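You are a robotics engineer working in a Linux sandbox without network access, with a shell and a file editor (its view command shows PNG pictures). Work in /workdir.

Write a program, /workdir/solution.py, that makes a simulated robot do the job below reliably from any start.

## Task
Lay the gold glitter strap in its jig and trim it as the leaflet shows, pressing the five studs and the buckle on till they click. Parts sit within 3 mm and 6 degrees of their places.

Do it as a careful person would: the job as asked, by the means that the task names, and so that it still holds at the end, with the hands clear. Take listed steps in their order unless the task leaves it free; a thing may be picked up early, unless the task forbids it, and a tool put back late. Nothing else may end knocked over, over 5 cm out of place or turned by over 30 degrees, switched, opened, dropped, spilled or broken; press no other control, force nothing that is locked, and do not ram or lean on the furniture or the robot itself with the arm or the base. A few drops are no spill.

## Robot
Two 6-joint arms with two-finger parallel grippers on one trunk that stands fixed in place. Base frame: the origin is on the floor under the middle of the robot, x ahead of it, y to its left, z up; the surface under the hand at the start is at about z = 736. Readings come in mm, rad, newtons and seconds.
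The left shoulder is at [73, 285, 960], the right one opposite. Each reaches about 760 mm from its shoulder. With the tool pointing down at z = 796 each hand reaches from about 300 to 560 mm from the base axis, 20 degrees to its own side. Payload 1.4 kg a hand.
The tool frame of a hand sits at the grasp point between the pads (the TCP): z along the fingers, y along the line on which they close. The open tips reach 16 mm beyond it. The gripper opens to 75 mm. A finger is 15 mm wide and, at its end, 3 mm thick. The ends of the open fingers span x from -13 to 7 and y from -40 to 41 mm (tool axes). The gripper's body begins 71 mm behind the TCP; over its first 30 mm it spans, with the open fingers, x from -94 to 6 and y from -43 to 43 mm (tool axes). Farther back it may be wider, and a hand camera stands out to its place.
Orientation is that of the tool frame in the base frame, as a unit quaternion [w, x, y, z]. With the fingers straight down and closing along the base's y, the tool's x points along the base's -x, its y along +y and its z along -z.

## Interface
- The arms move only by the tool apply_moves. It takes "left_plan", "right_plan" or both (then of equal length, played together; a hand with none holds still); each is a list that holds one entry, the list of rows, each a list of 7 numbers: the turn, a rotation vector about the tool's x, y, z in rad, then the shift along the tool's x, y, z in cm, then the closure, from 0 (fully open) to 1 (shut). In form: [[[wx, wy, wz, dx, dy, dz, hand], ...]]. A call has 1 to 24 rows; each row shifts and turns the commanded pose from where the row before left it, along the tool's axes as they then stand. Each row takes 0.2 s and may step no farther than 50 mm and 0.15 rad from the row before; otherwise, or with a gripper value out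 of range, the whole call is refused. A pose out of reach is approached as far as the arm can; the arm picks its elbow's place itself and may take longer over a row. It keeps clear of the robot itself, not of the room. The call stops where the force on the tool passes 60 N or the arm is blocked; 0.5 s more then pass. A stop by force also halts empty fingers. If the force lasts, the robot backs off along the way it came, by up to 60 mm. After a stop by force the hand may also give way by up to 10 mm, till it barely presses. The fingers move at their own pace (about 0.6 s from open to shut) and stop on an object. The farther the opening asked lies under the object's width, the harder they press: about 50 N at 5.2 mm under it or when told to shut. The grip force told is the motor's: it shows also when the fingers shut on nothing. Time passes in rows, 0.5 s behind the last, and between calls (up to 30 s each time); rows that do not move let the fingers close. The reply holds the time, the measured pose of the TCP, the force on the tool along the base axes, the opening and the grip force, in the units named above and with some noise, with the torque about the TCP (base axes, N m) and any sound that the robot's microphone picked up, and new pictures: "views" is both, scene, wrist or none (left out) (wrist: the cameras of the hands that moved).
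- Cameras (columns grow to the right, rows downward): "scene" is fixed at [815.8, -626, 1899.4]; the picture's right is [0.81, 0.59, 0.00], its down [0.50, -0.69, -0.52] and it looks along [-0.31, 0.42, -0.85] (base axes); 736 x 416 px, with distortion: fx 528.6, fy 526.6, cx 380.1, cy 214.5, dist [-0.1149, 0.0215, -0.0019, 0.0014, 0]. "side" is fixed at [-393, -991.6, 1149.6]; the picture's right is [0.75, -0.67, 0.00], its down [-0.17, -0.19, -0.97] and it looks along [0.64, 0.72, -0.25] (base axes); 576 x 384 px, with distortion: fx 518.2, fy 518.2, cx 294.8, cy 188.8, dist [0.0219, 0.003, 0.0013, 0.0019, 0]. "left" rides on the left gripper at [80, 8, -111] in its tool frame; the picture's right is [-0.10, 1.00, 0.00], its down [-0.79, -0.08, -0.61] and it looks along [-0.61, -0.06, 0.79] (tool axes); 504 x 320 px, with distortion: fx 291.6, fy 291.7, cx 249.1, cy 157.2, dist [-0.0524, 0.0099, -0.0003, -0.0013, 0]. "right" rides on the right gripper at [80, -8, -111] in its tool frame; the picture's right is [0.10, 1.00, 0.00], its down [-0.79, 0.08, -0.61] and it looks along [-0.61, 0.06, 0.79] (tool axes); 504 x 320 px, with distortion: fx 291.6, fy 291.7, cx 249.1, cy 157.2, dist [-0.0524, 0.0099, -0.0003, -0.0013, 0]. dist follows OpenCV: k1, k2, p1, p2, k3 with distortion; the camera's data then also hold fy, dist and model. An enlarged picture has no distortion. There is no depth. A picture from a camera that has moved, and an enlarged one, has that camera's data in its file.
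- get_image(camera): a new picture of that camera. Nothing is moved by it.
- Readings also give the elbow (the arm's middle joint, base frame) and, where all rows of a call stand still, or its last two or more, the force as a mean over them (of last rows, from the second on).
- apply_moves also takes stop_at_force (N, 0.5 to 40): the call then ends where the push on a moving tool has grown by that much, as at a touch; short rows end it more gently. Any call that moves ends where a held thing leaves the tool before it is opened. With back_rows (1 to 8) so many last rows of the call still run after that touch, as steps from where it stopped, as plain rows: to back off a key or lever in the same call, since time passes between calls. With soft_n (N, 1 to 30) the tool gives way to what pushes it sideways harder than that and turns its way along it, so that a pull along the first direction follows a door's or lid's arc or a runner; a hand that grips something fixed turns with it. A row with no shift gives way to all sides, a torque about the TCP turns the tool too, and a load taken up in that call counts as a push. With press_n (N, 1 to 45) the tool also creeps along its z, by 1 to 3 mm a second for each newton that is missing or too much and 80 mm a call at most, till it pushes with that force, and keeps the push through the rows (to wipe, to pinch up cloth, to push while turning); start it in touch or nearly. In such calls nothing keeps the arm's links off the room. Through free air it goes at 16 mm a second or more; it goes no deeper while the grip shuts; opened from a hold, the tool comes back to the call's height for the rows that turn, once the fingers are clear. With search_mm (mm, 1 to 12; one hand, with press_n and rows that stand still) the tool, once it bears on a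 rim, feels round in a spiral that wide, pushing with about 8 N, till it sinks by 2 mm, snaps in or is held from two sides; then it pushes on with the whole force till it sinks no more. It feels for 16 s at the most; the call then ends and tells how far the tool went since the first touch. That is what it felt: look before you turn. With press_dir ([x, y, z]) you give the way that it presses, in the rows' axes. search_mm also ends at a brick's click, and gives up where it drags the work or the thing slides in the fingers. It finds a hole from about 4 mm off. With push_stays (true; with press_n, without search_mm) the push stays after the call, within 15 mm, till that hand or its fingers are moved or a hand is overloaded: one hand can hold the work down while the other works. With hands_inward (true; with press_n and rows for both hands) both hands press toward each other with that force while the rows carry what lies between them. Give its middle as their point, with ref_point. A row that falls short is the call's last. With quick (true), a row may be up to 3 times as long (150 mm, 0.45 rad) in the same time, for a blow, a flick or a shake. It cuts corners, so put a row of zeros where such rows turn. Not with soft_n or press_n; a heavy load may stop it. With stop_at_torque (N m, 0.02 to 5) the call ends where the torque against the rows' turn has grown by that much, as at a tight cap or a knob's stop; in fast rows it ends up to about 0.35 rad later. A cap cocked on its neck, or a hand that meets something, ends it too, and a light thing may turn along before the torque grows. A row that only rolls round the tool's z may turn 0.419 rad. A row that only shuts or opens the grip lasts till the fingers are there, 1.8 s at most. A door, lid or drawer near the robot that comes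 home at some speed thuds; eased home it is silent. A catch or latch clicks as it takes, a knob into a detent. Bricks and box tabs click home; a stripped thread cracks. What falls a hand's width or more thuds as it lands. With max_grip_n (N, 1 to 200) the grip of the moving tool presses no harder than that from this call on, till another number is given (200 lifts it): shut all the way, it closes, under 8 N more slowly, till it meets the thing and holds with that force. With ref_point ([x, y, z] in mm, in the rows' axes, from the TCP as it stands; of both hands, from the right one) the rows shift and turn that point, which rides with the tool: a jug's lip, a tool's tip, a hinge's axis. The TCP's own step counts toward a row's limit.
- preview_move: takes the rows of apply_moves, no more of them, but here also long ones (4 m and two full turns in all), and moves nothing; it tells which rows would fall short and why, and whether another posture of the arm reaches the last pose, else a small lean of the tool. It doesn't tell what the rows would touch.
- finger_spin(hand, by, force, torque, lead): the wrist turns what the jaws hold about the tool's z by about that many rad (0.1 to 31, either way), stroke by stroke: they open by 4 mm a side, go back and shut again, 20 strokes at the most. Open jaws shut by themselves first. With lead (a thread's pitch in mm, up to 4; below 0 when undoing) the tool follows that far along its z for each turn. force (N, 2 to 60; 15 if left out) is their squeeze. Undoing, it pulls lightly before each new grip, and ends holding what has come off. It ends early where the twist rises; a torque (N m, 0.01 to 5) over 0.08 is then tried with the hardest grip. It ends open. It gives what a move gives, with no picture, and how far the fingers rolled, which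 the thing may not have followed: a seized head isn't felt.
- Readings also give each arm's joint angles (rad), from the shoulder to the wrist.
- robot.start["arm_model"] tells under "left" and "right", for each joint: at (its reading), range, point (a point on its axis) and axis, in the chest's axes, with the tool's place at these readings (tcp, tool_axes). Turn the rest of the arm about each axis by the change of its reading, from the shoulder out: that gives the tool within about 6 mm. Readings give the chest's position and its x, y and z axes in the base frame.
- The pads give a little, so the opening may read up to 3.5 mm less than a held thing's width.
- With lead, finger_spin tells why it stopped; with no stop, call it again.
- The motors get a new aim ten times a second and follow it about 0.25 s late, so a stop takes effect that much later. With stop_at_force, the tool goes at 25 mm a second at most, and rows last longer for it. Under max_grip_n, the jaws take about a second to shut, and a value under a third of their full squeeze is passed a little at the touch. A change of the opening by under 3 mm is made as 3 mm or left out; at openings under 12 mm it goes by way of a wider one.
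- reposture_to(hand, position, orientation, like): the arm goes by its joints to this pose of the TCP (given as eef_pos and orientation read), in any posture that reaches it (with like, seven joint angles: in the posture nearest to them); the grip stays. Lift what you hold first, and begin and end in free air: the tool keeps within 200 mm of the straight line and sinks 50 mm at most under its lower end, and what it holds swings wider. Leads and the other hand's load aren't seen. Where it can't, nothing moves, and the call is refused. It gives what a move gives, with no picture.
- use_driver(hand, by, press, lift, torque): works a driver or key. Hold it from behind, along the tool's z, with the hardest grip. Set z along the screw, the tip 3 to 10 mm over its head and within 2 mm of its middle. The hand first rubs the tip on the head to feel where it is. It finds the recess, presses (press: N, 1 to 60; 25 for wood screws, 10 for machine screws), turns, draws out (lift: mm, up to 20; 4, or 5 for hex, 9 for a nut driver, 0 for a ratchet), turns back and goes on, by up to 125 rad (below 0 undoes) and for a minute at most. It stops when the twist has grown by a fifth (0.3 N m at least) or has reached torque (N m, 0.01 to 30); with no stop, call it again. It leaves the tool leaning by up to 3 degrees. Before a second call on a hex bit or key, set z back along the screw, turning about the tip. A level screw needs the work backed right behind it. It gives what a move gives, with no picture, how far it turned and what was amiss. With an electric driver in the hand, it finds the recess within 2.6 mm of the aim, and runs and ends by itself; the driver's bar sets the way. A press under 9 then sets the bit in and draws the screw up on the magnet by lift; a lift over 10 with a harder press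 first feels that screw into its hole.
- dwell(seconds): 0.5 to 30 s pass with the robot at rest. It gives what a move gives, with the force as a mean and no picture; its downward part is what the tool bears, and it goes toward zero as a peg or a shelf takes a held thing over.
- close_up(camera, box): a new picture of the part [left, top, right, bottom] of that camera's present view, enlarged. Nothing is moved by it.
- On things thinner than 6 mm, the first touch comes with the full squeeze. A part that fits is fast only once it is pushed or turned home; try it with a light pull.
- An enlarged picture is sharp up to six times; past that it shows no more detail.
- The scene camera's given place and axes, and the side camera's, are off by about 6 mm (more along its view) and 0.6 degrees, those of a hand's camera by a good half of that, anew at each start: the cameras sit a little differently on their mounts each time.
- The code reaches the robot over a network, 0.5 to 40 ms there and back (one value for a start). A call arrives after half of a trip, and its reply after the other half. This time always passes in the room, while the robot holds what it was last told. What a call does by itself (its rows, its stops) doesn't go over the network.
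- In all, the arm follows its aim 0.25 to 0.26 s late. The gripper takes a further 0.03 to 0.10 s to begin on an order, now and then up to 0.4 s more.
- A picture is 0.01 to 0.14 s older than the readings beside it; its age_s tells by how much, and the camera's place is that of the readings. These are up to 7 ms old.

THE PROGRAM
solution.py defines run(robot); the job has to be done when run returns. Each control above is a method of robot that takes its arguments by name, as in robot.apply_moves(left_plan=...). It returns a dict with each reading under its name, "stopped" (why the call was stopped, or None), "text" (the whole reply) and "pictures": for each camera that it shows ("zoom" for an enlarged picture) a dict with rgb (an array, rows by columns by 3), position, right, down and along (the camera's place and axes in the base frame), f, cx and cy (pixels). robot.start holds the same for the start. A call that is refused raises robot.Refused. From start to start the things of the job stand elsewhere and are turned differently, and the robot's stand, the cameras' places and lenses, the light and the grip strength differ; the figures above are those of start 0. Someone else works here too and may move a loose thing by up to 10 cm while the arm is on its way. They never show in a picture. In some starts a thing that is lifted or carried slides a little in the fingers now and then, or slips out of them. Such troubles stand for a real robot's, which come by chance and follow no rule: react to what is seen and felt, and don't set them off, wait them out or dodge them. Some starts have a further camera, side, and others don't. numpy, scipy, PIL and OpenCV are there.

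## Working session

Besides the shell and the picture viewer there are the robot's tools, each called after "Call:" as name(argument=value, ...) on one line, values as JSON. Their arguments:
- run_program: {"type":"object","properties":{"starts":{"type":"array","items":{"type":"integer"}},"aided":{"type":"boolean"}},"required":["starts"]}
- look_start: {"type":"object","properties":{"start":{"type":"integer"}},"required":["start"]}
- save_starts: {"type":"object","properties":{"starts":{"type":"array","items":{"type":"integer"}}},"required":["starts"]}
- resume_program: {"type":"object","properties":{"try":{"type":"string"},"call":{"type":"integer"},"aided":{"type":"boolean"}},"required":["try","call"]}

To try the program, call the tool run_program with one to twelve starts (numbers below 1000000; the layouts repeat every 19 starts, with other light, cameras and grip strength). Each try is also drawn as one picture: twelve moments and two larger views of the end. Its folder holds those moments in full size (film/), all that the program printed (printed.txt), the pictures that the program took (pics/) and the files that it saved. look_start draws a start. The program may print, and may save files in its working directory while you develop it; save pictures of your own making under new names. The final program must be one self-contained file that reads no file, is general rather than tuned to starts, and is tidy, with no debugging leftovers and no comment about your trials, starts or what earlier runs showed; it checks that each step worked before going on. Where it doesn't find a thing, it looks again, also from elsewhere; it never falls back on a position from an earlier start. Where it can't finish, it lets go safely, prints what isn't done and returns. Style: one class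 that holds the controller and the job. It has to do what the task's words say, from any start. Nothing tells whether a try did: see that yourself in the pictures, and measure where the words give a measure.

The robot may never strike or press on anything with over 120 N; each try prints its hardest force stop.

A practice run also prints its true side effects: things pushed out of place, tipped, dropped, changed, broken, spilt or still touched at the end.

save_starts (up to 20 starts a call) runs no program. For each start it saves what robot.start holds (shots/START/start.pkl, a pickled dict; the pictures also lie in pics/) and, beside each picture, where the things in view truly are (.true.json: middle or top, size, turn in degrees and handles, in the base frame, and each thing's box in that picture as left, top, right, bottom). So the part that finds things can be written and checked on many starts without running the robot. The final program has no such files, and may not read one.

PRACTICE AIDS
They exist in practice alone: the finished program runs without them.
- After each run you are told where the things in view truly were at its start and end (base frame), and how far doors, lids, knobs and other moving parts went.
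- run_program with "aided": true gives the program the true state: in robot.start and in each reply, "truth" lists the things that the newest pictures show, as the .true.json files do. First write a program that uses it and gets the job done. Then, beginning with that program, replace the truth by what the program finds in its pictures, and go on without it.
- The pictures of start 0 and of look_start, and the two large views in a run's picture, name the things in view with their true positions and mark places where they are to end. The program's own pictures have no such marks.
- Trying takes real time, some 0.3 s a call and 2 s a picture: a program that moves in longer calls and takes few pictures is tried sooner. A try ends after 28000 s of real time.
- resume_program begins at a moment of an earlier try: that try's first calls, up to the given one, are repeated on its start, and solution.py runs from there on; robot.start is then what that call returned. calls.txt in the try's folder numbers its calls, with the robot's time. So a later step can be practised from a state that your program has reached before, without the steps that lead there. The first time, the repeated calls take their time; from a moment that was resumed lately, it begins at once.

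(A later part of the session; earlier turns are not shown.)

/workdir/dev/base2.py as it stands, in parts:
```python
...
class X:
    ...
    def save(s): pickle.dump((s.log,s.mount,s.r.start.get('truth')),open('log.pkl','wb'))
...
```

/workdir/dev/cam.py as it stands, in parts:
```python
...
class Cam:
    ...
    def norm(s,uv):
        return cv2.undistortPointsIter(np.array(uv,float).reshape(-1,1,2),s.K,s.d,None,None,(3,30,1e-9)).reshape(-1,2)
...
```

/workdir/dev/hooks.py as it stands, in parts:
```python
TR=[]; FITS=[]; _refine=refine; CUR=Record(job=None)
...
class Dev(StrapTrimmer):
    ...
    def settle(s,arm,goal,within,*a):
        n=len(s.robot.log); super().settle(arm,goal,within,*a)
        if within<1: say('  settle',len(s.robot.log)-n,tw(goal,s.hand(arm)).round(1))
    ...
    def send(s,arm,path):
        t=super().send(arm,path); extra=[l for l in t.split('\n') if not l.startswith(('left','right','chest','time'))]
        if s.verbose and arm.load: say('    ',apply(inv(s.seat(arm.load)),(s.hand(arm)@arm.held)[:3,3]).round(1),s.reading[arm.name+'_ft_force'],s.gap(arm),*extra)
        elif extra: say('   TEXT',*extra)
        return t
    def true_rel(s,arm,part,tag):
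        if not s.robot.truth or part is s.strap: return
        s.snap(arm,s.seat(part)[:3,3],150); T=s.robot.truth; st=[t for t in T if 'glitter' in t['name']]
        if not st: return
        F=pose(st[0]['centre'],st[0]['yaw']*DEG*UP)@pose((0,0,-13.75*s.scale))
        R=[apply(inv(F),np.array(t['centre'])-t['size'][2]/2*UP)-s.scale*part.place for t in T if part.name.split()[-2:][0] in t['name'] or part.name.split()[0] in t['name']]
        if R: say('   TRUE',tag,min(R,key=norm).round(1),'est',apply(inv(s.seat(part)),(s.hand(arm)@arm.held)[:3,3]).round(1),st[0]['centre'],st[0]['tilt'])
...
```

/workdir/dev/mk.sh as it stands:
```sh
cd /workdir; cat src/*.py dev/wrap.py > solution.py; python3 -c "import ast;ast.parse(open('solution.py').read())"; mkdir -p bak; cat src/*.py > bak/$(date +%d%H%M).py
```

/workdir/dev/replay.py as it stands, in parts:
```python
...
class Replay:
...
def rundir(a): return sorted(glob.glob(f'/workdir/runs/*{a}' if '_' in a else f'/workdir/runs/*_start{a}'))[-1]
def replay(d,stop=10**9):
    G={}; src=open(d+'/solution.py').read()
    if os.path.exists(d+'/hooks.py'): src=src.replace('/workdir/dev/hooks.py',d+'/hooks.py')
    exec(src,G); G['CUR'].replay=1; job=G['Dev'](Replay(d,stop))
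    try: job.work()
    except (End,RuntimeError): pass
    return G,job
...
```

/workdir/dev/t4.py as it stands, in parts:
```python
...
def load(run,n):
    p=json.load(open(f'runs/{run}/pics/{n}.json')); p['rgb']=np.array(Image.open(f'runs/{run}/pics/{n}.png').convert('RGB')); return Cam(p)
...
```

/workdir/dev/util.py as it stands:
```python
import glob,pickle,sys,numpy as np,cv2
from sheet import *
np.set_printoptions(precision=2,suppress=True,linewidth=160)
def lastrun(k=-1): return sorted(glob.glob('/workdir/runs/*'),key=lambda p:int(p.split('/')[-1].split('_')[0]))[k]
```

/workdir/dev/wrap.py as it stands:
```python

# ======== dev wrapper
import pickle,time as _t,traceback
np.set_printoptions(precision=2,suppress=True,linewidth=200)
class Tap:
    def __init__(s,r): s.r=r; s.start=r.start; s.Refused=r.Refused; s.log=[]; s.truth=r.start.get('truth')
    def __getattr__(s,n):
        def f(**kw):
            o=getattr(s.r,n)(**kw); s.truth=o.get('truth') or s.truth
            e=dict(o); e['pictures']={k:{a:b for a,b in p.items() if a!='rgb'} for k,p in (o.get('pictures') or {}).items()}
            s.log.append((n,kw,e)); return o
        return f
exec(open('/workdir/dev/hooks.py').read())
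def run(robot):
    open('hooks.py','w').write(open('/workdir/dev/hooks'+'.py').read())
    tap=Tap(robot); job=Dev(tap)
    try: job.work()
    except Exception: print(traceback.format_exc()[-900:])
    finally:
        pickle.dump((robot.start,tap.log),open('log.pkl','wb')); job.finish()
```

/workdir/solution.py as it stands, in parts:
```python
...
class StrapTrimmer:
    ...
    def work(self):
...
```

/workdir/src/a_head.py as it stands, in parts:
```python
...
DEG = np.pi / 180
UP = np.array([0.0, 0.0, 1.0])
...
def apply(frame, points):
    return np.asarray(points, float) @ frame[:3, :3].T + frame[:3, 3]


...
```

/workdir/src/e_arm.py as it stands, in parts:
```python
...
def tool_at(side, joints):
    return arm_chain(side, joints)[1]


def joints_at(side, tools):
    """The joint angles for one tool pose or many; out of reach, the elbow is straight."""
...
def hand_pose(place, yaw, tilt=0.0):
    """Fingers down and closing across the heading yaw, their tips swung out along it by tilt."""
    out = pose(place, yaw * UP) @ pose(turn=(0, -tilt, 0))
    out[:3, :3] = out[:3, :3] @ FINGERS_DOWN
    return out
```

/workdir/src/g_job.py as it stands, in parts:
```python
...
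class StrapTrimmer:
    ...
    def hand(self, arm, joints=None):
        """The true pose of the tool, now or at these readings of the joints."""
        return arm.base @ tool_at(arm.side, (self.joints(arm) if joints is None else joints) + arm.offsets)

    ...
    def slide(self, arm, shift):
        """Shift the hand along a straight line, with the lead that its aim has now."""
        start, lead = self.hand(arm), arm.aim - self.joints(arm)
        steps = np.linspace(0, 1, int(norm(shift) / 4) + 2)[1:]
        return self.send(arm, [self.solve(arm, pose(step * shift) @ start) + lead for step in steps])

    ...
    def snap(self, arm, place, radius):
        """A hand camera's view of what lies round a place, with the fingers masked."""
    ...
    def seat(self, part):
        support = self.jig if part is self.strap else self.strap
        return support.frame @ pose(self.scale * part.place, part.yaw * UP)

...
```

```bash
cd /workdir; cut -c1-170 runs/016_start11/trace.txt | head -190
```

```text
14 gap 75.00 75.00 0.10
50 CAL right scale 1.0026 off [-1.2 0.1 0.5 1.7 1.1 -0.7] mount [-1.6 -3.1 1.1 -0.2 -0.2 0.1] rms 1.29 20:0.59 25:0.57 31:0.55 35:0.65 38:0.53 42:0.63 46:0.66 50:0.60
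51 gap 75.00 75.00 0.00
90 CAL left scale 1.0012 off [ 0.1 0. 1.3 -2.5 0.8 -1.5] mount [ 0. 2.1 -4.2 0.1 -0.1 0. ] rms 1.41 59:0.59 64:0.56 69:0.53 73:0.63 76:0.54 81:0.49 86:0.62 90:0.68
90 PLAN strap left 0.25 tilt -10 at [-265. -110. 16.]
95 see q 0.54 moved [ 2.2 -2.8 -3.3 3.8 3.7 0.5] sd 0.35
98 see q 0.67 moved [ 0. 0.2 0.4 0.1 0.3 -0.1] sd 0.20
99 gap 19.00 19.40 0.00
103 see q 0.69 moved [-1.1 -0.2 0.5 -0. 0.3 0.2] sd 0.47
108 settle 5 [-0.4 -0.2 -0.2 -0.4 0. -0.1]
109 gap 0 3.80 54.30
112 load q 0.67 moved [ 0.5 -0.3 0.4 -0.2 -0.3 -0.7] sd 0.34
116 load q 0.75 moved [ 0. -0.2 0.2 0. -0.1 0. ] sd 0.28
116 seat q 0.44 moved [ 2.3 -1.5 0.6 0. 0.1 0.1] sd 0.53
120 load q 0.69 moved [-0. 0. -0.1 0. 0.1 -0. ] sd 0.29
120 seat q 0.53 moved [-2.2 1. -0.1 -0.1 -0.2 -0.1] sd 0.29
132 settle 12 [ 0.1 0.6 0.3 -0.3 0.4 0. ]
134 load q 0.71 moved [ 0. 0. 0.1 0.1 -0. 0.1] sd 0.29
134 seat q 0.54 moved [ 0.3 -0.6 0.1 -0.1 -0. -0. ] sd 0.26
146 settle 12 [ 0.3 2. 0.3 0.3 -0.2 0.1]
148 load q 0.69 moved [ 0. -0.2 -0.1 -0.1 0. 0.9] sd 0.26
148 seat q 0.58 moved [ 0. 0.1 0. -0.1 -0. 0. ] sd 0.26
160 settle 12 [-0.6 -1.7 -2.4 -0.2 0.2 0. ]
162 load q 0.70 moved [ 0. -0. -0. 0. -0. 0.1] sd 0.26
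162 seat q 0.57 moved [-0.3 -0.3 -0.1 -0. -0. -0. ] sd 0.25
174 settle 12 [ 0.3 1.4 -0.5 0.2 -0.1 0. ]
176 load q 0.70 moved [-0. -0.1 -0. -0. 0. 0.2] sd 0.26
176 seat q 0.62 moved [-0.2 0.2 -0. -0.1 0. 0.1] sd 0.26
188 settle 12 [-0.2 -1. -0.3 -0.3 0.1 0.2]
189 [ 0.3 -0.4 3.1] [-3.4, 3.2, 2.3] 3.80
190 [-0.1 -0.5 2. ] [-0.7, 0.9, 5.2] 3.80
191 [ 0.5 -0.9 2.5] [-4.2, 2.3, 1.9] 3.80
192 [ 0.9 -1.3 3.5] [-3.7, 2.7, -0.1] 3.80
193 gap 10.80 10.80 0.10
194 PLAN large white ring left 0.00 tilt 0 at [-140. 72. -1.]
196 see q 0.40 moved [-0.3 -4. -1.1 -0. -0. -0.1] sd 0.62
199 see q 0.38 moved [ 0. 0.1 -0.2 0.1 0. 0. ] sd 0.38
200 gap 56.40 56.80 0.00
204 see q 0.37 moved [ 0.1 -0.1 -0. 0.1 0. 0. ] sd 0.32
205 settle 1 [ 0.4 0.1 -0.2 0.6 -0.6 0.1]
206 gap 0 40.90 54.00
208 load q 0.30 moved [ 0.6 -1.1 -0.1 0.2 0.3 0. ] sd 0.34
211 load q 0.30 moved [-0.1 0. 0.1 0.1 0.2 0.1] sd 0.33
212 seat q 0.60 moved [-1.7 0.9 -1.3 0. 0. -0.5] sd 0.68
224 load q 0.29 moved [ 0. 0. 0. 0. -0.1 -0. ] sd 0.34
225 seat q 0.68 moved [-1.2 1.5 -0.7 0. -0. -0. ] sd 0.65
237 settle 12 [-0.4 -0.6 -1.4 -0.2 0.1 0.1]
238 load q 0.30 moved [ 0. -0. 0.1 -0.1 -0.1 0.1] sd 0.32
239 seat q 0.72 moved [-0.3 -0.3 -0.2 0. -0. 0. ] sd 0.49
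240 TRUE hover [-0. -0.2 25.3] est [ 0. -0.8 23.9] [387.0, -20.0, 780.0] 0
241 [ 0.7 0.1 -1.3] [-3.2, 3.3, 1.6] 40.90
242 [ 1.4 -0.2 -1.9] [0.6, -0.8, 6.0] 40.90
243 [ 0.9 0. -1.5] [-4.2, 3.5, 1.7] 40.90
244 [ 2.2 1.2 -0.8] [1.6, -1.3, 2.4] 40.90
245 TRUE down [1. 0.7 0.3] est [ 2.2 1.2 -0.8] [388.0, -21.0, 780.0] 1
246 gap 47.90 47.90 0.20
247 PLAN small pink ring right 0.00 tilt 0 at [277. -88. -0.]
254 see q 0.44 moved [-5.1 -4.5 -1.6 0. -0. -0. ] sd 0.64
256 see q 0.45 moved [-0.2 -0.3 0.3 -0.1 0. 0.1] sd 0.33
257 gap 43.50 44.10 0.00
261 see q 0.45 moved [ 0.8 0.1 -0.1 0. 0. -0.1] sd 0.28
263 settle 2 [-0.2 -0.3 -0. 0.3 -0. -0.4]
264 gap 0 28.10 54.40
266 load q 0.35 moved [-0. 0.1 0.5 0.1 -0.1 -0.5] sd 0.45
270 load q 0.33 moved [-0. -0. 0.2 -0.1 0.1 -0.3] sd 0.44
271 seat q 0.58 moved [ 0.9 -2.1 -2.2 0.1 0.1 0.4] sd 0.24
273 load q 0.35 moved [ 0. -0.1 0.1 -0. -0. 0. ] sd 0.44
274 seat q 0.59 moved [ 0.3 -0.9 -0.3 0. 0.1 0. ] sd 0.21
279 settle 5 [-0. 0.5 -0.4 -0.2 -0.3 0. ]
280 load q 0.35 moved [ 0. -0.1 0.1 -0.1 -0.1 -0. ] sd 0.46
281 seat q 0.59 moved [0. 0.8 0.2 0. 0.1 0. ] sd 0.20
282 TRUE hover [-0. -0.2 17.3] est [-0.3 -0.6 16.5] [388.0, -21.0, 780.0] 0
283 [-0.5 1.1 -0.5] [0.8, -0.2, 3.7] 28.10
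284 [ 0.4 1.1 -0.7] [0.9, 1.0, 5.7] 28.10
285 [ 0.2 1. -0.4] [-1.1, -0.6, 1.9] 28.10
286 [0.3 0.5 1.6] [-4.2, -2.3, -0.9] 28.10
287 TRUE down [-0. 0.8 1.3] est [0.3 0.5 1.6] [388.0, -20.0, 780.0] 0
288 gap 35.10 35.10 0.10
289 PLAN yellow stud right 3.06 tilt -20 at [153. 48. -0.]
292 see q 0.40 moved [-1.3 -3.9 -2. 0.1 0. -1.3] sd 1.08
296 see q 0.53 moved [-0.9 -0.6 2.5 -0. 0. 0.1] sd 0.55
297 gap 29.00 29.40 0.10
308 see q 0.66 moved [-0.5 -0.5 -0.7 -0. 0. -2.3] sd 0.32
313 settle 5 [-0.2 -0.6 -0.6 0. 0.4 0.1]
314 gap 0 13.50 54.10
316 load q 0.51 moved [-0.9 -0. 0.2 -0.4 -0.1 -1. ] sd 0.43
319 load q 0.39 moved [ 0. -0. -0.4 1.4 0.2 0.2] sd 0.49
320 seat q 0.67 moved [-0.8 1.5 0.9 -0. -0. 0.1] sd 0.24
325 load q 0.35 moved [-0. -0. -0.3 0.6 -0.2 1. ] sd 0.50
326 seat q 0.63 moved [-0.6 -1. 0.7 -0. -0. 0. ] sd 0.23
338 settle 12 [ 0.8 -0.5 -0.8 -0.1 0.1 -0.1]
339 load q 0.31 moved [-0. 0.1 0.3 0.2 -0.1 0.5] sd 0.55
340 seat q 0.64 moved [-0. 0.8 0.1 -0. 0. 0. ] sd 0.20
342 settle 2 [ 0.1 -0.6 0.5 0.3 -0. 0.5]
343 load q 0.30 moved [-0. -0. -0.1 0. 0.2 0.6] sd 0.54
344 seat q 0.64 moved [ 0.7 -0.1 -0.2 0. -0. -0.1] sd 0.20
345 TRUE hover [-0. -0.2 9.7] est [-0.6 -0.5 9.6] [388.0, -20.0, 780.0] 0
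346 [-3.3 2.9 5.4] [-3.8, -2.8, 5.2] 13.50
347 [-3.2 2. 4.8] [-1.2, -1.4, 4.2] 13.50
348 [-4.4 0.2 3.5] [0.7, -0.7, 11.6] 13.50
349 [-3.9 -0.1 1.7] [-1.3, -2.9, 19.0] 13.50
350 [-2.2 -3.2 -2.9] [0.3, 0.5, 25.0] 13.10
351 [ -1. -6.1 -11. ] [-0.5, -1.0, 32.9] 13.10
352 [ -2.9 -9. -16.8] [0.0, -0.8, 38.4] 12.90
353 [-1.5 -0.7 -1.6] [0.8, 0.3, -0.9] 12.90
354 [ 0.1 -0.3 -1.5] [-0.8, -0.5, -1.3] 12.90
355 TRUE down [-0. -0.2 7.7] est [ 0.1 -0.3 -1.5] [388.0, -20.0, 780.0] 0
356 gap 19.90 19.90 0.20
357 PLAN first teal stud right 0.14 tilt 0 at [-45. -60. -0.]
359 see q 0.46 moved [-1.1 0.7 2.8 -0.2 0.2 2.6] sd 0.91
362 see q 0.58 moved [-0.1 0.3 0.7 -0.4 0.2 0.2] sd 0.42
363 gap 29.00 29.40 0.10
368 see q 0.63 moved [ 1.5 1.2 0.2 -0.2 0.2 -0.9] sd 0.30
373 settle 5 [ 0.4 -0.6 0.4 -0.4 -0.6 0.3]
374 gap 0 12.90 54.20
376 load q 0.39 moved [-0.1 0.3 0.5 0. 0. 0.7] sd 0.53
380 load q 0.41 moved [-0.1 -0.4 0.2 -0.7 0.3 -0.1] sd 0.50
381 seat q 0.60 moved [ 1.3 0.1 -0.8 0.1 0.2 -0.3] sd 0.32
384 load q 0.42 moved [ 0. -0.1 0.2 -0.1 -0.1 0.3] sd 0.50
385 seat q 0.61 moved [-2. -1.7 -0.1 0.1 0.2 0.3] sd 0.24
392 settle 7 [-0.3 0.5 -0.5 -0.3 0.3 -0.2]
393 load q 0.46 moved [ 0. -0.2 0.2 -0.3 -0.2 -0.1] sd 0.48
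394 seat q 0.64 moved [ 0.7 -0.1 -0.1 0.1 0.1 0.3] sd 0.21
404 settle 10 [ 0.5 0.1 0.1 -0. -0.2 0.2]
405 load q 0.47 moved [ 0. -0. 0.1 0. 0. -0.1] sd 0.48
406 seat q 0.65 moved [ 0.4 -1. 0.2 0.1 0.1 -0.1] sd 0.21
418 settle 12 [ 0.9 0.7 1. -0.1 -0.4 0. ]
419 load q 0.45 moved [-0. -0. 0. 0. 0.1 0. ] sd 0.48
420 seat q 0.65 moved [ 0.4 -0. 0.1 0.1 -0. 0. ] sd 0.22
428 settle 8 [ 0. 0.4 -0.3 -0.1 -0. 0. ]
429 load q 0.45 moved [ 0. -0. 0. 0. -0.1 -0.3] sd 0.47
430 seat q 0.65 moved [ 0.1 0.1 -0. 0.1 0. 0. ] sd 0.21
431 TRUE hover [0.1 1.5 6.8] est [-0.1 0.2 8.8] [386.0, -22.0, 780.0] 0
432 [-0.3 0.2 7.9] [3.1, 1.5, 6.2] 12.90
433 [1.2 1.2 8.1] [1.8, 1.2, 5.6] 12.90
434 [1.4 0.7 6.8] [-0.3, -1.1, 9.2] 12.90
435 [1.4 0.2 5.8] [1.6, 1.7, 18.1] 12.90
436 [ 3.8 -0. -6.5] [-1.4, 0.5, 21.8] 13.30 heard: snap
437 [ 7.1 -3.4 -13.5] [-1.6, 1.7, 29.9] 13.10
438 [ 7.3 -4. -14.7] [1.9, 2.0, 37.0] 13.10
439 [ 2.5 0.3 -1.6] [-1.0, -1.3, 0.2] 13.10 heard: pop
440 [2.1 1.5 0.7] [-3.1, -2.3, -0.2] 13.10
441 TRUE down [ 1. -0.6 3.8] est [2.1 1.5 0.7] [388.0, -22.0, 780.0] 0
442 gap 20.10 20.10 0.00
443 PLAN second teal stud right 0.72 tilt -20 at [ 37. 121. -0.]
447 see q 0.59 moved [ 0.1 -1.1 2.8 -0.2 0. -0.3] sd 0.84
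449 see q 0.62 moved [ 0.7 0. 0.1 -0.1 0.1 2.6] sd 0.43
450 gap 29.00 28.70 0.00
454 see q 0.60 moved [-0.7 -0.3 -0. -0. 0. 5.3] sd 0.33
465 settle 11 [-0.1 0.1 -0.3 -0.1 -0.2 0.2]
466 gap 0 13.70 54.00
468 load q 0.50 moved [ 0.1 0.4 0.1 0.3 0.3 -0.4] sd 0.43
472 load q 0.45 moved [-0. 0. 0.1 0.2 0.1 -0.4] sd 0.47
473 seat q 0.74 moved [ 1.2 0.5 -0.1 0. 0. -0.2] sd 0.83
477 load q 0.46 moved [-0. -0. 0. -0.3 0.1 -0.1] sd 0.45
478 seat q 0.77 moved [-0.9 -1.2 -0. 0. -0. -0. ] sd 0.78
490 settle 12 [-0.7 3.1 2.3 0.4 0.3 -0.1]
491 load q 0.45 moved [ 0. 0. 0. 0.1 -0.1 0.2] sd 0.45
492 seat q 0.43 moved [-2. 0.1 -0.1 -0. 0. -0.1] sd 0.85
498 settle 6 [-0.1 -0.3 0.3 0.2 0.2 0.6]
499 load q 0.47 moved [-0. 0. 0. 0.2 -0. 0.3] sd 0.45
500 seat q 0.36 moved [-0.8 -0.4 0. -0. -0. 0. ] sd 0.88
501 TRUE hover [-2. 1.1 8.8] est [0.5 0. 9.3] [387.0, -22.0, 780.0] 0
502 [-2.9 2.7 6.8] [-0.9, -1.5, 5.0] 13.70
503 [-2.1 2.6 6.3] [-0.3, -1.3, 5.6] 13.70
504 [-1.1 2.5 5.3] [1.8, 1.1, 11.3] 13.70
505 [-1.3 0.9 3.4] [1.0, -0.5, 18.8] 13.70
506 [ 0.5 -2.1 -3. ] [0.7, 2.1, 24.3] 13.50
507 [ 2.6 -6. -11.4] [0.0, 2.9, 30.8] 12.90
508 [ 4.5 -6.7 -15.1] [0.9, 5.7, 33.9] 13.10
509 [ 0.3 1. -0.7] [-3.2, 0.0, 0.9] 13.10
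510 [-0.6 3.2 1.4] [0.7, 0.8, 0.7] 13.10
511 TRUE down [-7. 3.2 6.8] est [-0.6 3.2 1.4] [387.0, -23.0, 780.0] 0
512 gap 20.10 20.10 0.00
513 PLAN first red stud left 0.00 tilt 0 at [ 52. -108. -0.]
520 see q 0.43 moved [ 2.1 0.9 4.2 -0.3 -0.1 2.4] sd 0.89
522 see q 0.54 moved [ 0. 0.2 0.8 -0.6 -0.5 1.6] sd 0.46
523 gap 29.00 28.90 0.10
528 see q 0.51 moved [-1.3 1.4 -0.3 -0.3 -0.2 0.8] sd 0.38
540 settle 12 [-1.9 -1.2 -1.6 -0.4 0.8 0. ]
541 gap 0 13.10 53.40
543 load q 0.40 moved [ 0.5 -0.6 0.7 -0.3 0.1 -0.2] sd 0.50
547 load q 0.39 moved [ 0.3 -0.2 0.3 0.2 0.4 -1.4] sd 0.50
548 seat q 0.59 moved [ 4.7 1.7 -0.7 0. -0.1 -0.2] sd 0.63
552 load q 0.42 moved [ 0.1 -0.1 0.3 -0. -0.1 -1.2] sd 0.49
553 seat q 0.59 moved [-0.5 -0.1 -0.4 0. -0. -0. ] sd 0.62
555 settle 2 [-0. -0.4 -0.2 0.1 0.3 -0.3]
556 load q 0.45 moved [ 0.1 -0.1 0.1 -0.1 -0.4 -1.4] sd 0.48
557 seat q 0.67 moved [ 0.1 -0.2 0.1 0. 0. -0. ] sd 0.65
558 TRUE hover [-1. -0.1 6.8] est [-0.1 -0.3 8.8] [387.0, -23.0, 780.0] 0
```

View /workdir/runs/016_start11/film.png

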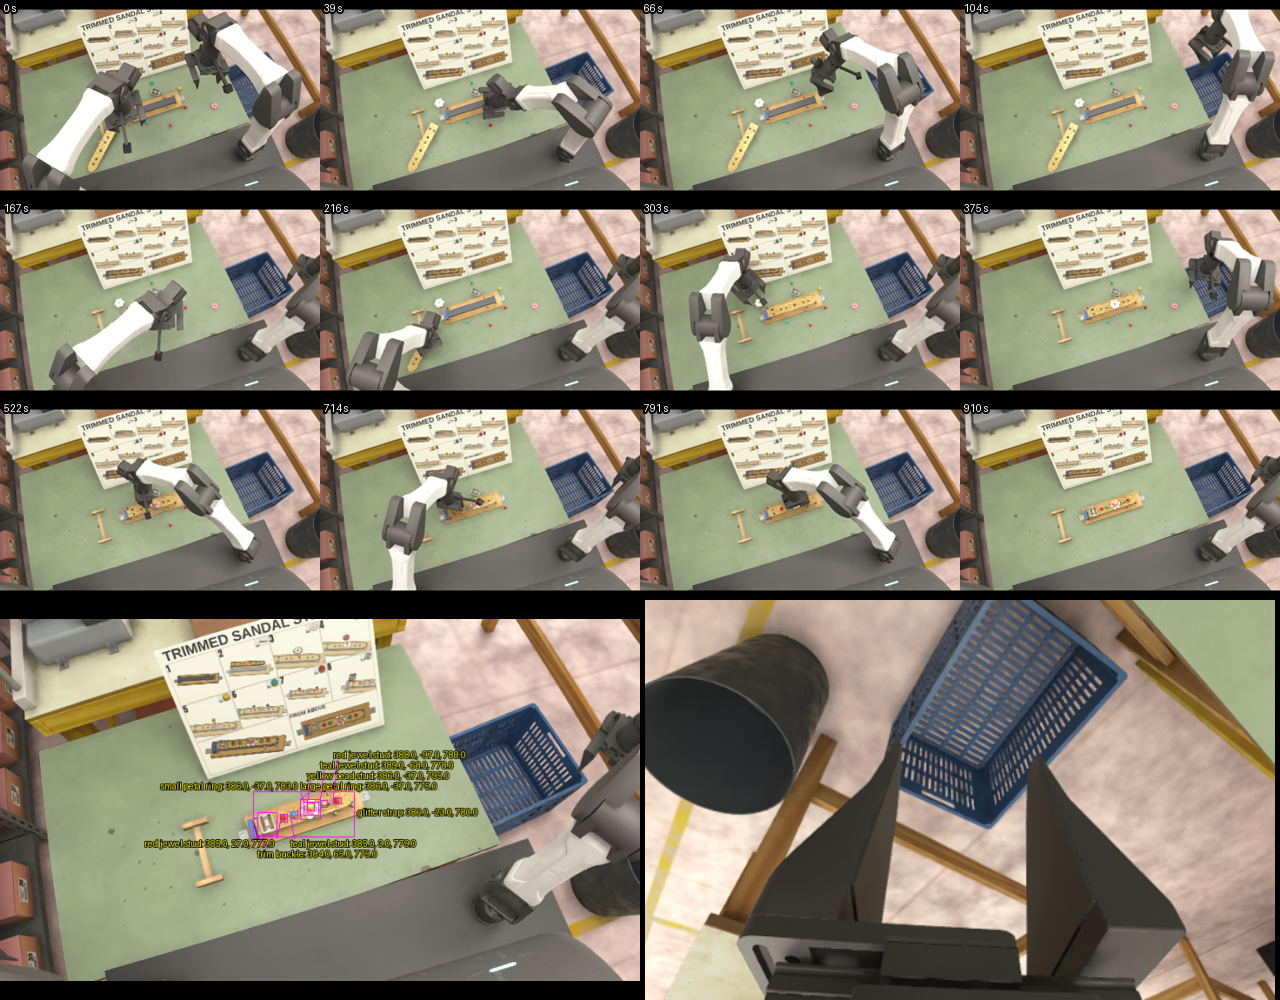

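```bash
cd /workdir && cut -c1-170 runs/016_start11/trace.txt | sed -n '191,400p' | grep -v -E "^[0-9]+ (see|load|seat) "; time python3 dev/replay.py 11 238 239 280 343 344 429 430 499 500
```

```text
559 [1. 0. 2.8] [0.0, 0.0, 3.9] 13.10
560 [0.5 0.1 2.4] [-0.5, 1.1, 6.7] 13.10
561 [-0.3 -0.1 1.8] [-2.1, 0.9, 12.5] 13.10
562 [-0.8 -0.2 0.6] [0.0, -0.7, 21.0] 13.10
563 [-3.6 -4.1 -5.5] [1.5, -0.4, 28.4] 13.10
564 [-4.9 -5.4 -8. ] [-2.4, -0.6, 35.2] 13.10 heard: snap
565 [-5.6 -6. -9.5] [0.5, -0.9, 42.2] 13.10
566 [0.3 0.1 0.8] [2.9, -2.1, 4.7] 13.10
567 [ 0.4 -0.1 1. ] [-5.3, 2.6, 1.5] 13.10
568 TRUE down [ 0. -0.1 0.8] est [ 0.4 -0.1 1. ] [388.0, -23.0, 780.0] 1
569 gap 20.10 20.10 0.00
570 PLAN second red stud right 0.18 tilt -10 at [144. -50. -1.]
579 gap 29.00 29.40 0.00
586 settle 3 [ 0.4 0. 0.1 0.4 0.2 -0. ]
587 gap 0 13.70 53.90
608 settle 12 [-0. -1.6 0.3 0. -0.7 0.2]
621 settle 11 [-0.1 0.3 0.2 -0.5 -0. -0.3]
624 TRUE hover [-1.1 0.7 6.8] est [-0.5 0.3 9.3] [387.0, -23.0, 780.0] 0
625 [-0.6 0.7 7.8] [-2.5, -1.9, 7.1] 13.70
626 [-0.6 0.8 8.1] [-1.1, 0.4, 5.6] 13.70
627 [-0.9 0.9 7.5] [2.3, 2.7, 12.4] 13.70
628 [-1.3 0.5 6.1] [-2.7, -1.0, 18.2] 13.70
629 [-5.4 0.2 -1.2] [-1.1, -0.2, 24.8] 13.70
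630 [-3.4 -3.4 -9.2] [-0.4, 0.2, 31.8] 13.50
631 [ -4.2 -4.1 -12.8] [-2.7, -3.2, 39.1] 13.50
632 [-2.4 1.2 -0.4] [3.6, 4.0, -1.5] 13.50
633 [-3. 2.2 -0.6] [2.0, 3.0, -0.7] 13.50
634 TRUE down [-5.1 0.7 3.8] est [-3. 2.2 -0.6] [387.0, -23.0, 780.0] 0
635 gap 20.50 20.50 0.10
636 PLAN buckle right 0.52 tilt 10 at [38. 69. -0.]
645 gap 60.10 59.90 0.10
665 settle 12 [-0.7 0.6 -0.5 -0.2 -0.2 0.2]
666 gap 0 45.20 53.20
691 settle 12 [ 0.1 -0.3 -1.3 0.4 -0.4 -0.3]
705 settle 12 [-0.1 -0.5 2.4 0.2 -0.5 -0.5]
719 settle 12 [-0.1 -0.5 -2.9 0.2 -0.1 -0.1]
725 settle 4 [-0. 0.4 -0.5 0.1 -0.1 -0.1]
728 TRUE hover [0.1 1.1 9.3] est [-0.1 0.6 8.5] [387.0, -23.0, 780.0] 0
729 [-0.8 0.5 4.8] [-2.7, -2.7, 3.3] 45.20
730 [ 2. -0.2 -0.1] [-3.9, -3.4, 3.2] 45.20
731 [ 1.1 -1.4 -1. ] [1.4, 1.8, 8.9] 45.20
732 [ 1.7 -1.7 -2.6] [0.9, 3.1, 18.0] 45.20
733 [ 2.9 -4.1 -6.4] [-0.2, 0.7, 25.1] 45.20
734 [ 4.4 -6.8 -13.4] [-0.9, -0.2, 33.1] 45.20
735 [ 6.6 -8.1 -32.4] [-0.6, 0.6, 35.9] 45.20 heard: snap
736 [ 3.1 -0.7 -17.6] [1.6, 2.8, -4.4] 45.20
737 [ 2.5 0. -18.3] [5.3, 7.3, -0.4] 45.20
738 TRUE down [0.1 1.1 0.3] est [ 2.5 0. -18.3] [386.0, -23.0, 780.0] 0
739 gap 52.20 52.20 0.10
real	0m28.131s
user	0m41.704s
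sys	0m0.535s
```

View /workdir/dev/a.png

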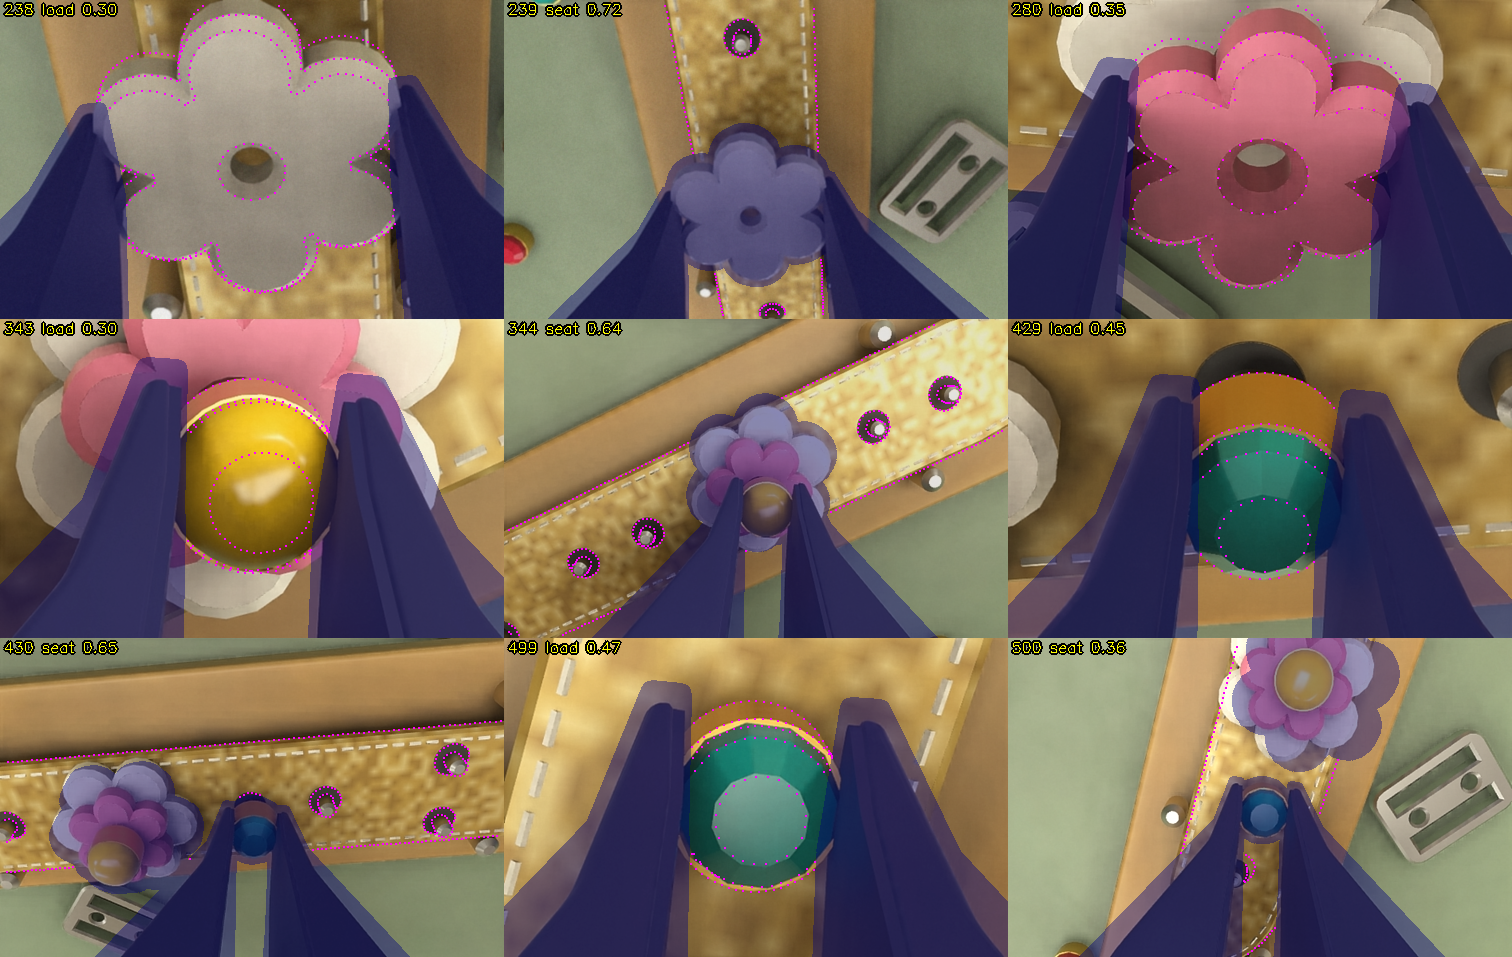

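```bash
cd /workdir && sed -n '1,3p;343,347p' runs/016_start11/calls.txt | cut -c1-200; cat > dev/state.py <<'E'
# python3 dev/state.py RUN n1 n2.. : dump job state after call n (next call should be a picture) -> dev/states/RUN_time.pkl
from replay import *
d=rundir(sys.argv[1]); N=list(map(int,sys.argv[2:])); os.makedirs('/workdir/dev/states',exist_ok=True)
G={}; src=open(d+'/solution.py').read().replace('/workdir/dev/hooks.py',d+'/hooks.py'); exec(src,G)
class R(Replay):
    def __getattr__(s,n):
        g=Replay.__getattr__(s,n)
        def f(**kw):
            if len(s.log) in N:
                t=s.L[len(s.log)-1][2].get('time_s'); print(len(s.log),t,'next',n)
                pickle.dump((s.start,{k:v for k,v in vars(job).items() if k!='robot'}),open(f'/workdir/dev/states/{os.path.basename(d)}_{len(s.log)}.pkl','wb'))
            return g(**kw)
        return f
job=G['Dev'](R(d,max(N)+1))
try: job.work()
except End: pass
E
python3 dev/state.py 016_start11 344 430 500 557 623 727; python3 - <<'E'
import pickle
s,L=pickle.load(open('/workdir/runs/016_start11/log.pkl','rb'))
print(L[343][2].keys()); print(L[343][2]['text'][:300]); print(L[435][2].keys()); print(L[435][2]['text'])
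import collections
print(collections.Counter(l[0] for l in L))
print(sum(len(list(l[1].values())[0][0]) for l in L if l[0]=='apply_moves'))
E
```

```text
1 5.6 s apply_moves
2 6.9 s apply_moves
3 11.7 s apply_moves
343 474.2 s close_up
344 474.3 s close_up
345 474.4 s close_up
346 475.8 s apply_moves
347 476.5 s apply_moves
344 None next close_up
430 None next close_up
500 None next close_up
557 None next close_up
623 None next close_up
727 None next close_up
dict_keys(['stopped', 'text', '1.87 times; it has an f, cx and cy of its own', 'truth', 'pictures'])
1.87 times; it has an f, cx and cy of its own
dict_keys(['stopped', 'text', 'time_s', 'left_eef_pos', 'left_orientation', 'left_ft_force', 'left_wrist_torque', 'left_finger_gap', 'left_grasp_force', 'left_joint angles', 'left_elbow', 'right_eef_pos', 'right_orientation', 'right_ft_force', 'right_wrist_torque', 'right_finger_gap', 'right_grasp_force', 'right_joint angles', 'right_elbow', "right joints allow a turn about the tool's z of", 'chest position', 'chest axes', 'heard', 'truth', 'pictures'])
time_s: 560.3
left_eef_pos: [201.2, 533.4, 988.8]
left_orientation: [-0.01, -0.492, 0.871, -0.012]
left_ft_force: [0.8, 2.3, 1.5]
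left_wrist_torque: [-0.03, -0.01, -0.02]
left_finger_gap: 47.9
left_grasp_force: 0.0
left_joint angles: [-1.031, 0.197, 0.0, 1.578, 1.395, 1.56, -0.005]
left_elbow: [96.9, 362.0, 1219.0]
right_eef_pos: [383.4, 9.5, 784.8]
right_orientation: [0.027, 0.06, 0.998, 0.005]
right_ft_force: [-1.4, 0.5, 21.8]
right_wrist_torque: [-0.13, 0.09, 0.03]
right_finger_gap: 13.3
right_grasp_force: 54.3
right_joint angles: [0.702, 0.923, 0.0, 1.26, 0.911, 1.599, 0.822]
right_elbow: [236.0, -150.9, 1119.1]
right joints allow a turn about the tool's z of: [1.222, -2.967]
chest position: [-0.1, -0.2, 960.0]
chest axes: [[1.0, 0.0, 0.0003], [0.0, 1.0, 0.0], [-0.0003, 0.0, 1.0]]
heard: snap
Counter({'apply_moves': 564, 'close_up': 180})
2770
```

```bash
cd /workdir && python3 - <<'E'
s=open('dev/wrap.py').read()
s=s.replace("""    tap=Tap(robot); job=Dev(tap)
    try: job.work()
""","""    tap=Tap(robot); resumed=robot.start.get('time_s',1)>0
    if resumed:
        exp=open('/workdir/dev/exp.py').read(); open('exp.py','w').write(exp)
        q=open('/workdir/dev/queue.txt').read().split(); open('/workdir/dev/queue.txt','w').write(' '.join(q[1:] or q)); print(q[0])
        tap.start,state=pickle.load(open(f'/workdir/dev/states/{q[0]}.pkl','rb'))
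    job=Dev(tap)
    try:
        if resumed: vars(job).update(state); exec(exp,globals()); experiment(job)
        else: job.work()
""").replace("pickle.dump((robot.start,","pickle.dump((tap.start,")
open('dev/wrap.py','w').write(s)
E
cat > dev/exp.py <<'E'
def experiment(s):
    arm=[a for a in s.arms if a.load][0]; part=arm.load
    def show(t=''):
        print(s.reading['time_s'],apply(inv(s.seat(part)),(s.hand(arm)@arm.held)[:3,3]).round(1),s.reading[arm.name+'_ft_force'],[l for l in s.reading['text'].split('\n') if not l.startswith(('left','right','chest','time'))],s.reading['stopped'])
    show()
    for n in (8,8):
        down=(-UP@tool_at(arm.side,arm.aim)[:3,:3]).tolist()
        s.reading=s.robot.apply_moves(**{arm.name+'_plan':[[[0]*6+[1]]*3]},press_n=n,search_mm=4,press_dir=down); show()
        s.true_rel(arm,part,''); print(TR[-1])
E
echo 016_start11_430 016_start11_344 > dev/queue.txt; sh dev/mk.sh
```

```text
(no output)
```

Call:
resume_program(try="016_start11", call=430, aided=true)

```text
start 11: the program ran to its end; ended at 590 s after 4 calls; force stops 0; side effects: wj trim teal0 is still touched; picture: runs/017_start11/film.png
truly, at the start (base frame, mm): glitter strap middle [270.0, 237.0, 770.0], turned 136.0 degrees; large petal ring middle [455.0, 119.0, 748.0], turned -151.0 degrees; small petal ring middle [307.0, -295.0, 748.0], turned 176.0 degrees; yellow bead stud middle [438.0, -170.0, 750.0], turned 165.0 degrees; teal jewel stud middle [327.0, 21.0, 750.0], turned 133.0 degrees; teal jewel stud middle [507.0, -55.0, 750.0], turned -87.0 degrees; red jewel stud middle [282.0, -75.0, 750.0], turned 148.0 degrees; red jewel stud middle [340.0, -165.0, 750.0], turned -134.0 degrees; trim buckle middle [456.0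, -57.0, 748.0], turned 144.0 degrees; strap leaflet middle [652.0, -49.0, 886.0], turned -88.0 degrees
truly, at the end (base frame, mm): glitter strap middle [386.0, -20.0, 779.0], turned -89.0 degrees; large petal ring middle [387.0, -35.0, 775.0], turned 91.0 degrees; small petal ring middle [387.0, -34.0, 783.0], turned -179.0 degrees; yellow bead stud middle [386.0, -34.0, 795.0], turned 44.0 degrees; teal jewel stud middle [387.0, 6.0, 784.0], turned -32.0 degrees; teal jewel stud middle [507.0, -55.0, 750.0], turned -87.0 degrees; red jewel stud middle [282.0, -75.0, 750.0], turned 148.0 degrees; red jewel stud middle [340.0, -165.0, 750.0], turned -134.0 degrees; trim buckle middle [456.0, -57.0, 748.0], turned 144.0 degrees; strap leaflet middle [652.0, -49.0, 886.0], turned -88.0 degrees
016_start11_430
555.4 [-0.1  0.2  8.8] [1.6, 2.0, 1.7] [] None
573.4 [-0.5  0.6  7.1] [0.8, 0.9, 9.3] ['the right tool went since the first touch: [0.0, 0.6, 0.0]'] None
2 TRUE [-0.9 1.5 7.8] est [-0.5 0.6 7.1] [386.0, -21.0, 779.0] 0
590.1 [-1.4  0.5  7.1] [2.5, 0.2, 11.4] ['the right tool went since the first touch: [0.1, 0.3, 0.0]'] None
4 TRUE [0.1 1.5 7.8] est [-1.4 0.5 7.1] [386.0, -20.0, 779.0] 0
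real 455 cpu 1
```

```bash
cd /workdir && cat > dev/exp.py <<'E'
def experiment(s):
    from PIL import Image
    L,R=s.arms
    s.slide(R,60*UP)
    q=joints_at(-1,hand_pose((380,-10,1000),60*DEG,75*DEG)); print(q)
    s.send(R,[R.aim+[0,-0.4,0,0,0,0],q]); s.settle(R,R.base@tool_at(-1,q),3)
    c=apply(inv(L.base),(s.hand(R)@R.held)[:3,3])
    q=joints_at(1,hand_pose(c+(0,70,-30),-85*DEG,75*DEG)); print(q)
    L.gap=75
    s.send(L,[q+[0.3,0,0,0,0,0],q]); s.settle(L,L.base@tool_at(1,q),3)
    v=s.snap(L,(s.hand(R)@R.held)[:3,3],22)
    Image.fromarray(cv2.resize(v.rgb,None,fx=2,fy=2,interpolation=cv2.INTER_CUBIC)).save('/workdir/dev/a.png'); print(v.f,norm(v.camera[:3,3]-(s.hand(R)@R.held)[:3,3]))
E
echo 016_start11_430 > dev/queue.txt
```

```text
(no output)
```

Call:
resume_program(try="016_start11", call=430, aided=true)

```text
start 11: the program ran to its end; ended at 588 s after 12 calls; force stops 0; side effects: wj trim teal0 is still touched; picture: runs/018_start11/film.png
truly, at the start (base frame, mm): glitter strap middle [270.0, 237.0, 770.0], turned 136.0 degrees; large petal ring middle [455.0, 119.0, 748.0], turned -151.0 degrees; small petal ring middle [307.0, -295.0, 748.0], turned 176.0 degrees; yellow bead stud middle [438.0, -170.0, 750.0], turned 165.0 degrees; teal jewel stud middle [327.0, 21.0, 750.0], turned 133.0 degrees; teal jewel stud middle [507.0, -55.0, 750.0], turned -87.0 degrees; red jewel stud middle [282.0, -75.0, 750.0], turned 148.0 degrees; red jewel stud middle [340.0, -165.0, 750.0], turned -134.0 degrees; trim buckle middle [456.0, -57.0, 748.0], turned 144.0 degrees; strap leaflet middle [652.0, -49.0, 886.0], turned -88.0 degrees
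truly, at the end (base frame, mm): glitter strap middle [386.0, -22.0, 780.0], turned -89.0 degrees; large petal ring middle [387.0, -36.0, 775.0], turned 91.0 degrees; small petal ring middle [387.0, -36.0, 783.0], turned -179.0 degrees; yellow bead stud middle [386.0, -36.0, 795.0], turned 44.0 degrees; teal jewel stud middle [389.0, 4.0, 999.0], turned 5.0 degrees; teal jewel stud middle [507.0, -55.0, 750.0], turned -87.0 degrees; red jewel stud middle [282.0, -75.0, 750.0], turned 148.0 degrees; red jewel stud middle [340.0, -165.0, 750.0], turned -134.0 degrees; trim buckle middle [456.0, -57.0, 748.0], turned 144.0 degrees; strap leaflet middle [652.0, -49.0, 886.0], turned -88.0 degrees
016_start11_430
[ 0.58 -0.08  2.37 -0.43  0.45  0.13]
[-0.22  0.14  2.18 -0.03 -1.17 -0.68]
1718.0 217.75372524650228
real 544 cpu 1
```

View /workdir/dev/a.png

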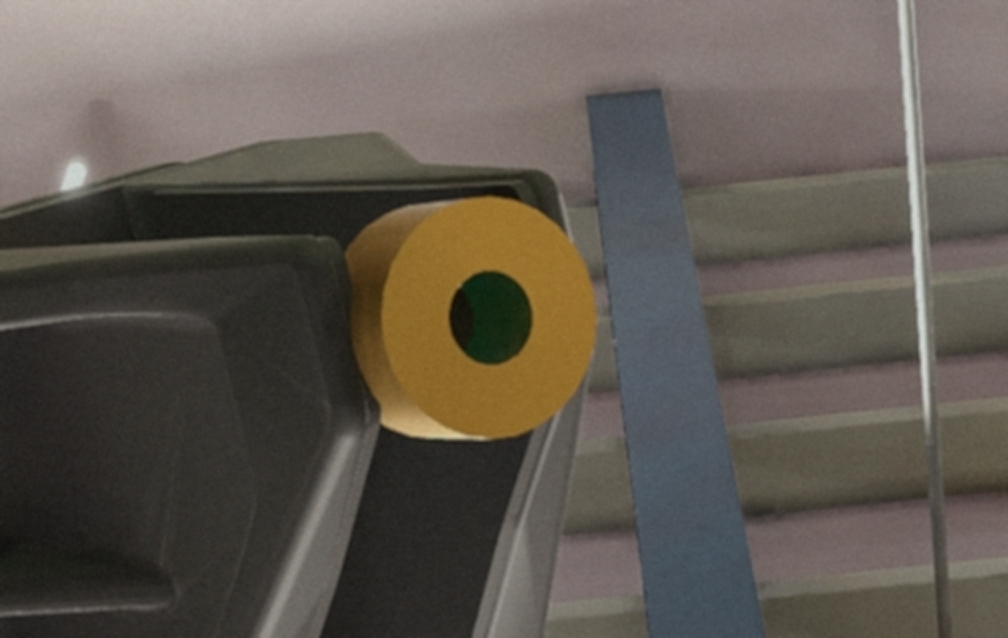

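```bash
cd /workdir; ls -la --time-style=full-iso runs/018_start11 runs/018_start11/pics runs/017_start11| head -40; cat runs/018_start11/calls.txt | tail -15; ps aux | head -20
```

```text
runs/017_start11:
total 4116
drwxr-xr-x  4 agent agent    4096 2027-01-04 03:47:23.023541454 +0000 .
drwxr-xr-x 41 agent agent    4096 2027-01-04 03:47:56.635542871 +0000 ..
-rw-r--r--  1 agent agent    9889 1970-01-01 00:00:00.000000000 +0000 calls.txt
-rw-r--r--  1 agent agent     602 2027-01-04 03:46:09.654519608 +0000 exp.py
drwxr-xr-x  2 agent agent    4096 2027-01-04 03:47:22.995541452 +0000 film
-rw-r--r--  1 agent agent 1533895 1970-01-01 00:00:00.000000000 +0000 film.png
-rw-r--r--  1 agent agent    3483 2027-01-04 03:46:09.654288738 +0000 hooks.py
-rw-r--r--  1 agent agent 2568246 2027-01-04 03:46:57.624393159 +0000 log.pkl
drwxr-xr-x  2 agent agent    4096 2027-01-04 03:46:57.604407895 +0000 pics
-rw-r--r--  1 agent agent     422 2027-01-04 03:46:57.625450520 +0000 printed.txt
-rw-r--r--  1 agent agent   57928 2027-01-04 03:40:21.284688085 +0000 solution.py
-rw-r--r--  1 agent agent     129 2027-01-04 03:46:57.625450520 +0000 trace.txt

runs/018_start11:
total 3708
drwxr-xr-x  4 agent agent    4096 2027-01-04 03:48:45.651544939 +0000 .
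drwxr-xr-x 41 agent agent    4096 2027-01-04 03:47:56.635542871 +0000 ..
-rw-r--r--  1 agent agent   10084 1970-01-01 00:00:00.000000000 +0000 calls.txt
-rw-r--r--  1 agent agent     643 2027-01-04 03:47:57.672039598 +0000 exp.py
drwxr-xr-x  2 agent agent    4096 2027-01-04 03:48:45.643544938 +0000 film
-rw-r--r--  1 agent agent 1084638 1970-01-01 00:00:00.000000000 +0000 film.png
-rw-r--r--  1 agent agent    3483 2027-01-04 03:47:57.671542915 +0000 hooks.py
-rw-r--r--  1 agent agent 2604760 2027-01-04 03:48:26.891544147 +0000 log.pkl
drwxr-xr-x  2 agent agent    4096 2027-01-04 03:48:26.501030158 +0000 pics
-rw-r--r--  1 agent agent     133 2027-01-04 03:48:26.893275529 +0000 printed.txt
-rw-r--r--  1 agent agent   57928 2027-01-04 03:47:56.640293930 +0000 solution.py
-rw-r--r--  1 agent agent       1 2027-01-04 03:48:26.893275529 +0000 trace.txt

runs/018_start11/pics:
total 428
drwxr-xr-x 2 agent agent   4096 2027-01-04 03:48:26.501030158 +0000 .
drwxr-xr-x 4 agent agent   4096 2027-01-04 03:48:45.651544939 +0000 ..
-rw-r--r-- 1 agent agent    193 1970-01-01 00:00:00.000000000 +0000 475_zoom.json
-rw-r--r-- 1 agent agent 202151 1970-01-01 00:00:00.000000000 +0000 475_zoom.png
-rw-r--r-- 1 agent agent    195 1970-01-01 00:00:00.000000000 +0000 488_zoom.json
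-rw-r--r-- 1 agent agent 213984 1970-01-01 00:00:00.000000000 +0000 488_zoom.png
428 555.4 s apply_moves
429 555.4 s close_up
430 555.5 s close_up
431 559.5 s apply_moves
432 564.9 s apply_moves
433 570.2 s apply_moves
434 572.4 s apply_moves
435 573.6 s apply_moves
436 574.6 s apply_moves
437 575.5 s apply_moves
438 580.9 s apply_moves
439 586.2 s apply_moves
440 587.0 s apply_moves
441 588.3 s apply_moves
442 588.4 s close_up
USER       PID %CPU %MEM    VSZ   RSS TTY      STAT START   TIME COMMAND
root         1  0.3  0.3  65908 14068 ?        S<Ll 02:25   0:16 /process_api --firecracker-init --addr 0.0.0.0:2024 --max-ws-buffer-size 32768 --block-local-connections --log-vsock-port 5002 --control-vsock-port 5001 --listen-vsock-port 2024 --tcp-readiness-only --auth-required
root         2  0.0  0.0      0     0 ?        S    02:25   0:00 [kthreadd]
root         3  0.0  0.0      0     0 ?        S    02:25   0:00 [pool_workqueue_release]
root         4  0.0  0.0      0     0 ?        I<   02:25   0:00 [kworker/R-rcu_gp]
root         5  0.0  0.0      0     0 ?        I<   02:25   0:00 [kworker/R-sync_wq]
root         6  0.0  0.0      0     0 ?        I<   02:25   0:00 [kworker/R-kvfree_rcu_reclaim]
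root         7  0.0  0.0      0     0 ?        I<   02:25   0:00 [kworker/R-slub_flushwq]
root         8  0.0  0.0      0     0 ?        I<   02:25   0:00 [kworker/R-netns]
root        10  0.0  0.0      0     0 ?        I<   02:25   0:00 [kworker/0:0H-kblockd]
root        13  0.0  0.0      0     0 ?        I<   02:25   0:00 [kworker/R-mm_percpu_wq]
root        14  0.0  0.0      0     0 ?        S    02:25   0:00 [ksoftirqd/0]
root        15  0.0  0.0      0     0 ?        I    02:25   0:00 [rcu_preempt]
root        16  0.0  0.0      0     0 ?        S    02:25   0:00 [rcu_exp_par_gp_kthread_worker/0]
root        17  0.0  0.0      0     0 ?        S    02:25   0:00 [rcu_exp_gp_kthread_worker]
root        18  0.0  0.0      0     0 ?        S    02:25   0:00 [migration/0]
root        19  0.0  0.0      0     0 ?        I<   02:25   0:00 [kworker/R-vmap_drain]
root        20  0.0  0.0      0     0 ?        I<   02:25   0:00 [kworker/R-vmap_drain_helpers]
root        21  0.0  0.0      0     0 ?        S    02:25   0:00 [cpuhp/0]
root        22  0.0  0.0      0     0 ?        S    02:25   0:00 [cpuhp/1]
```

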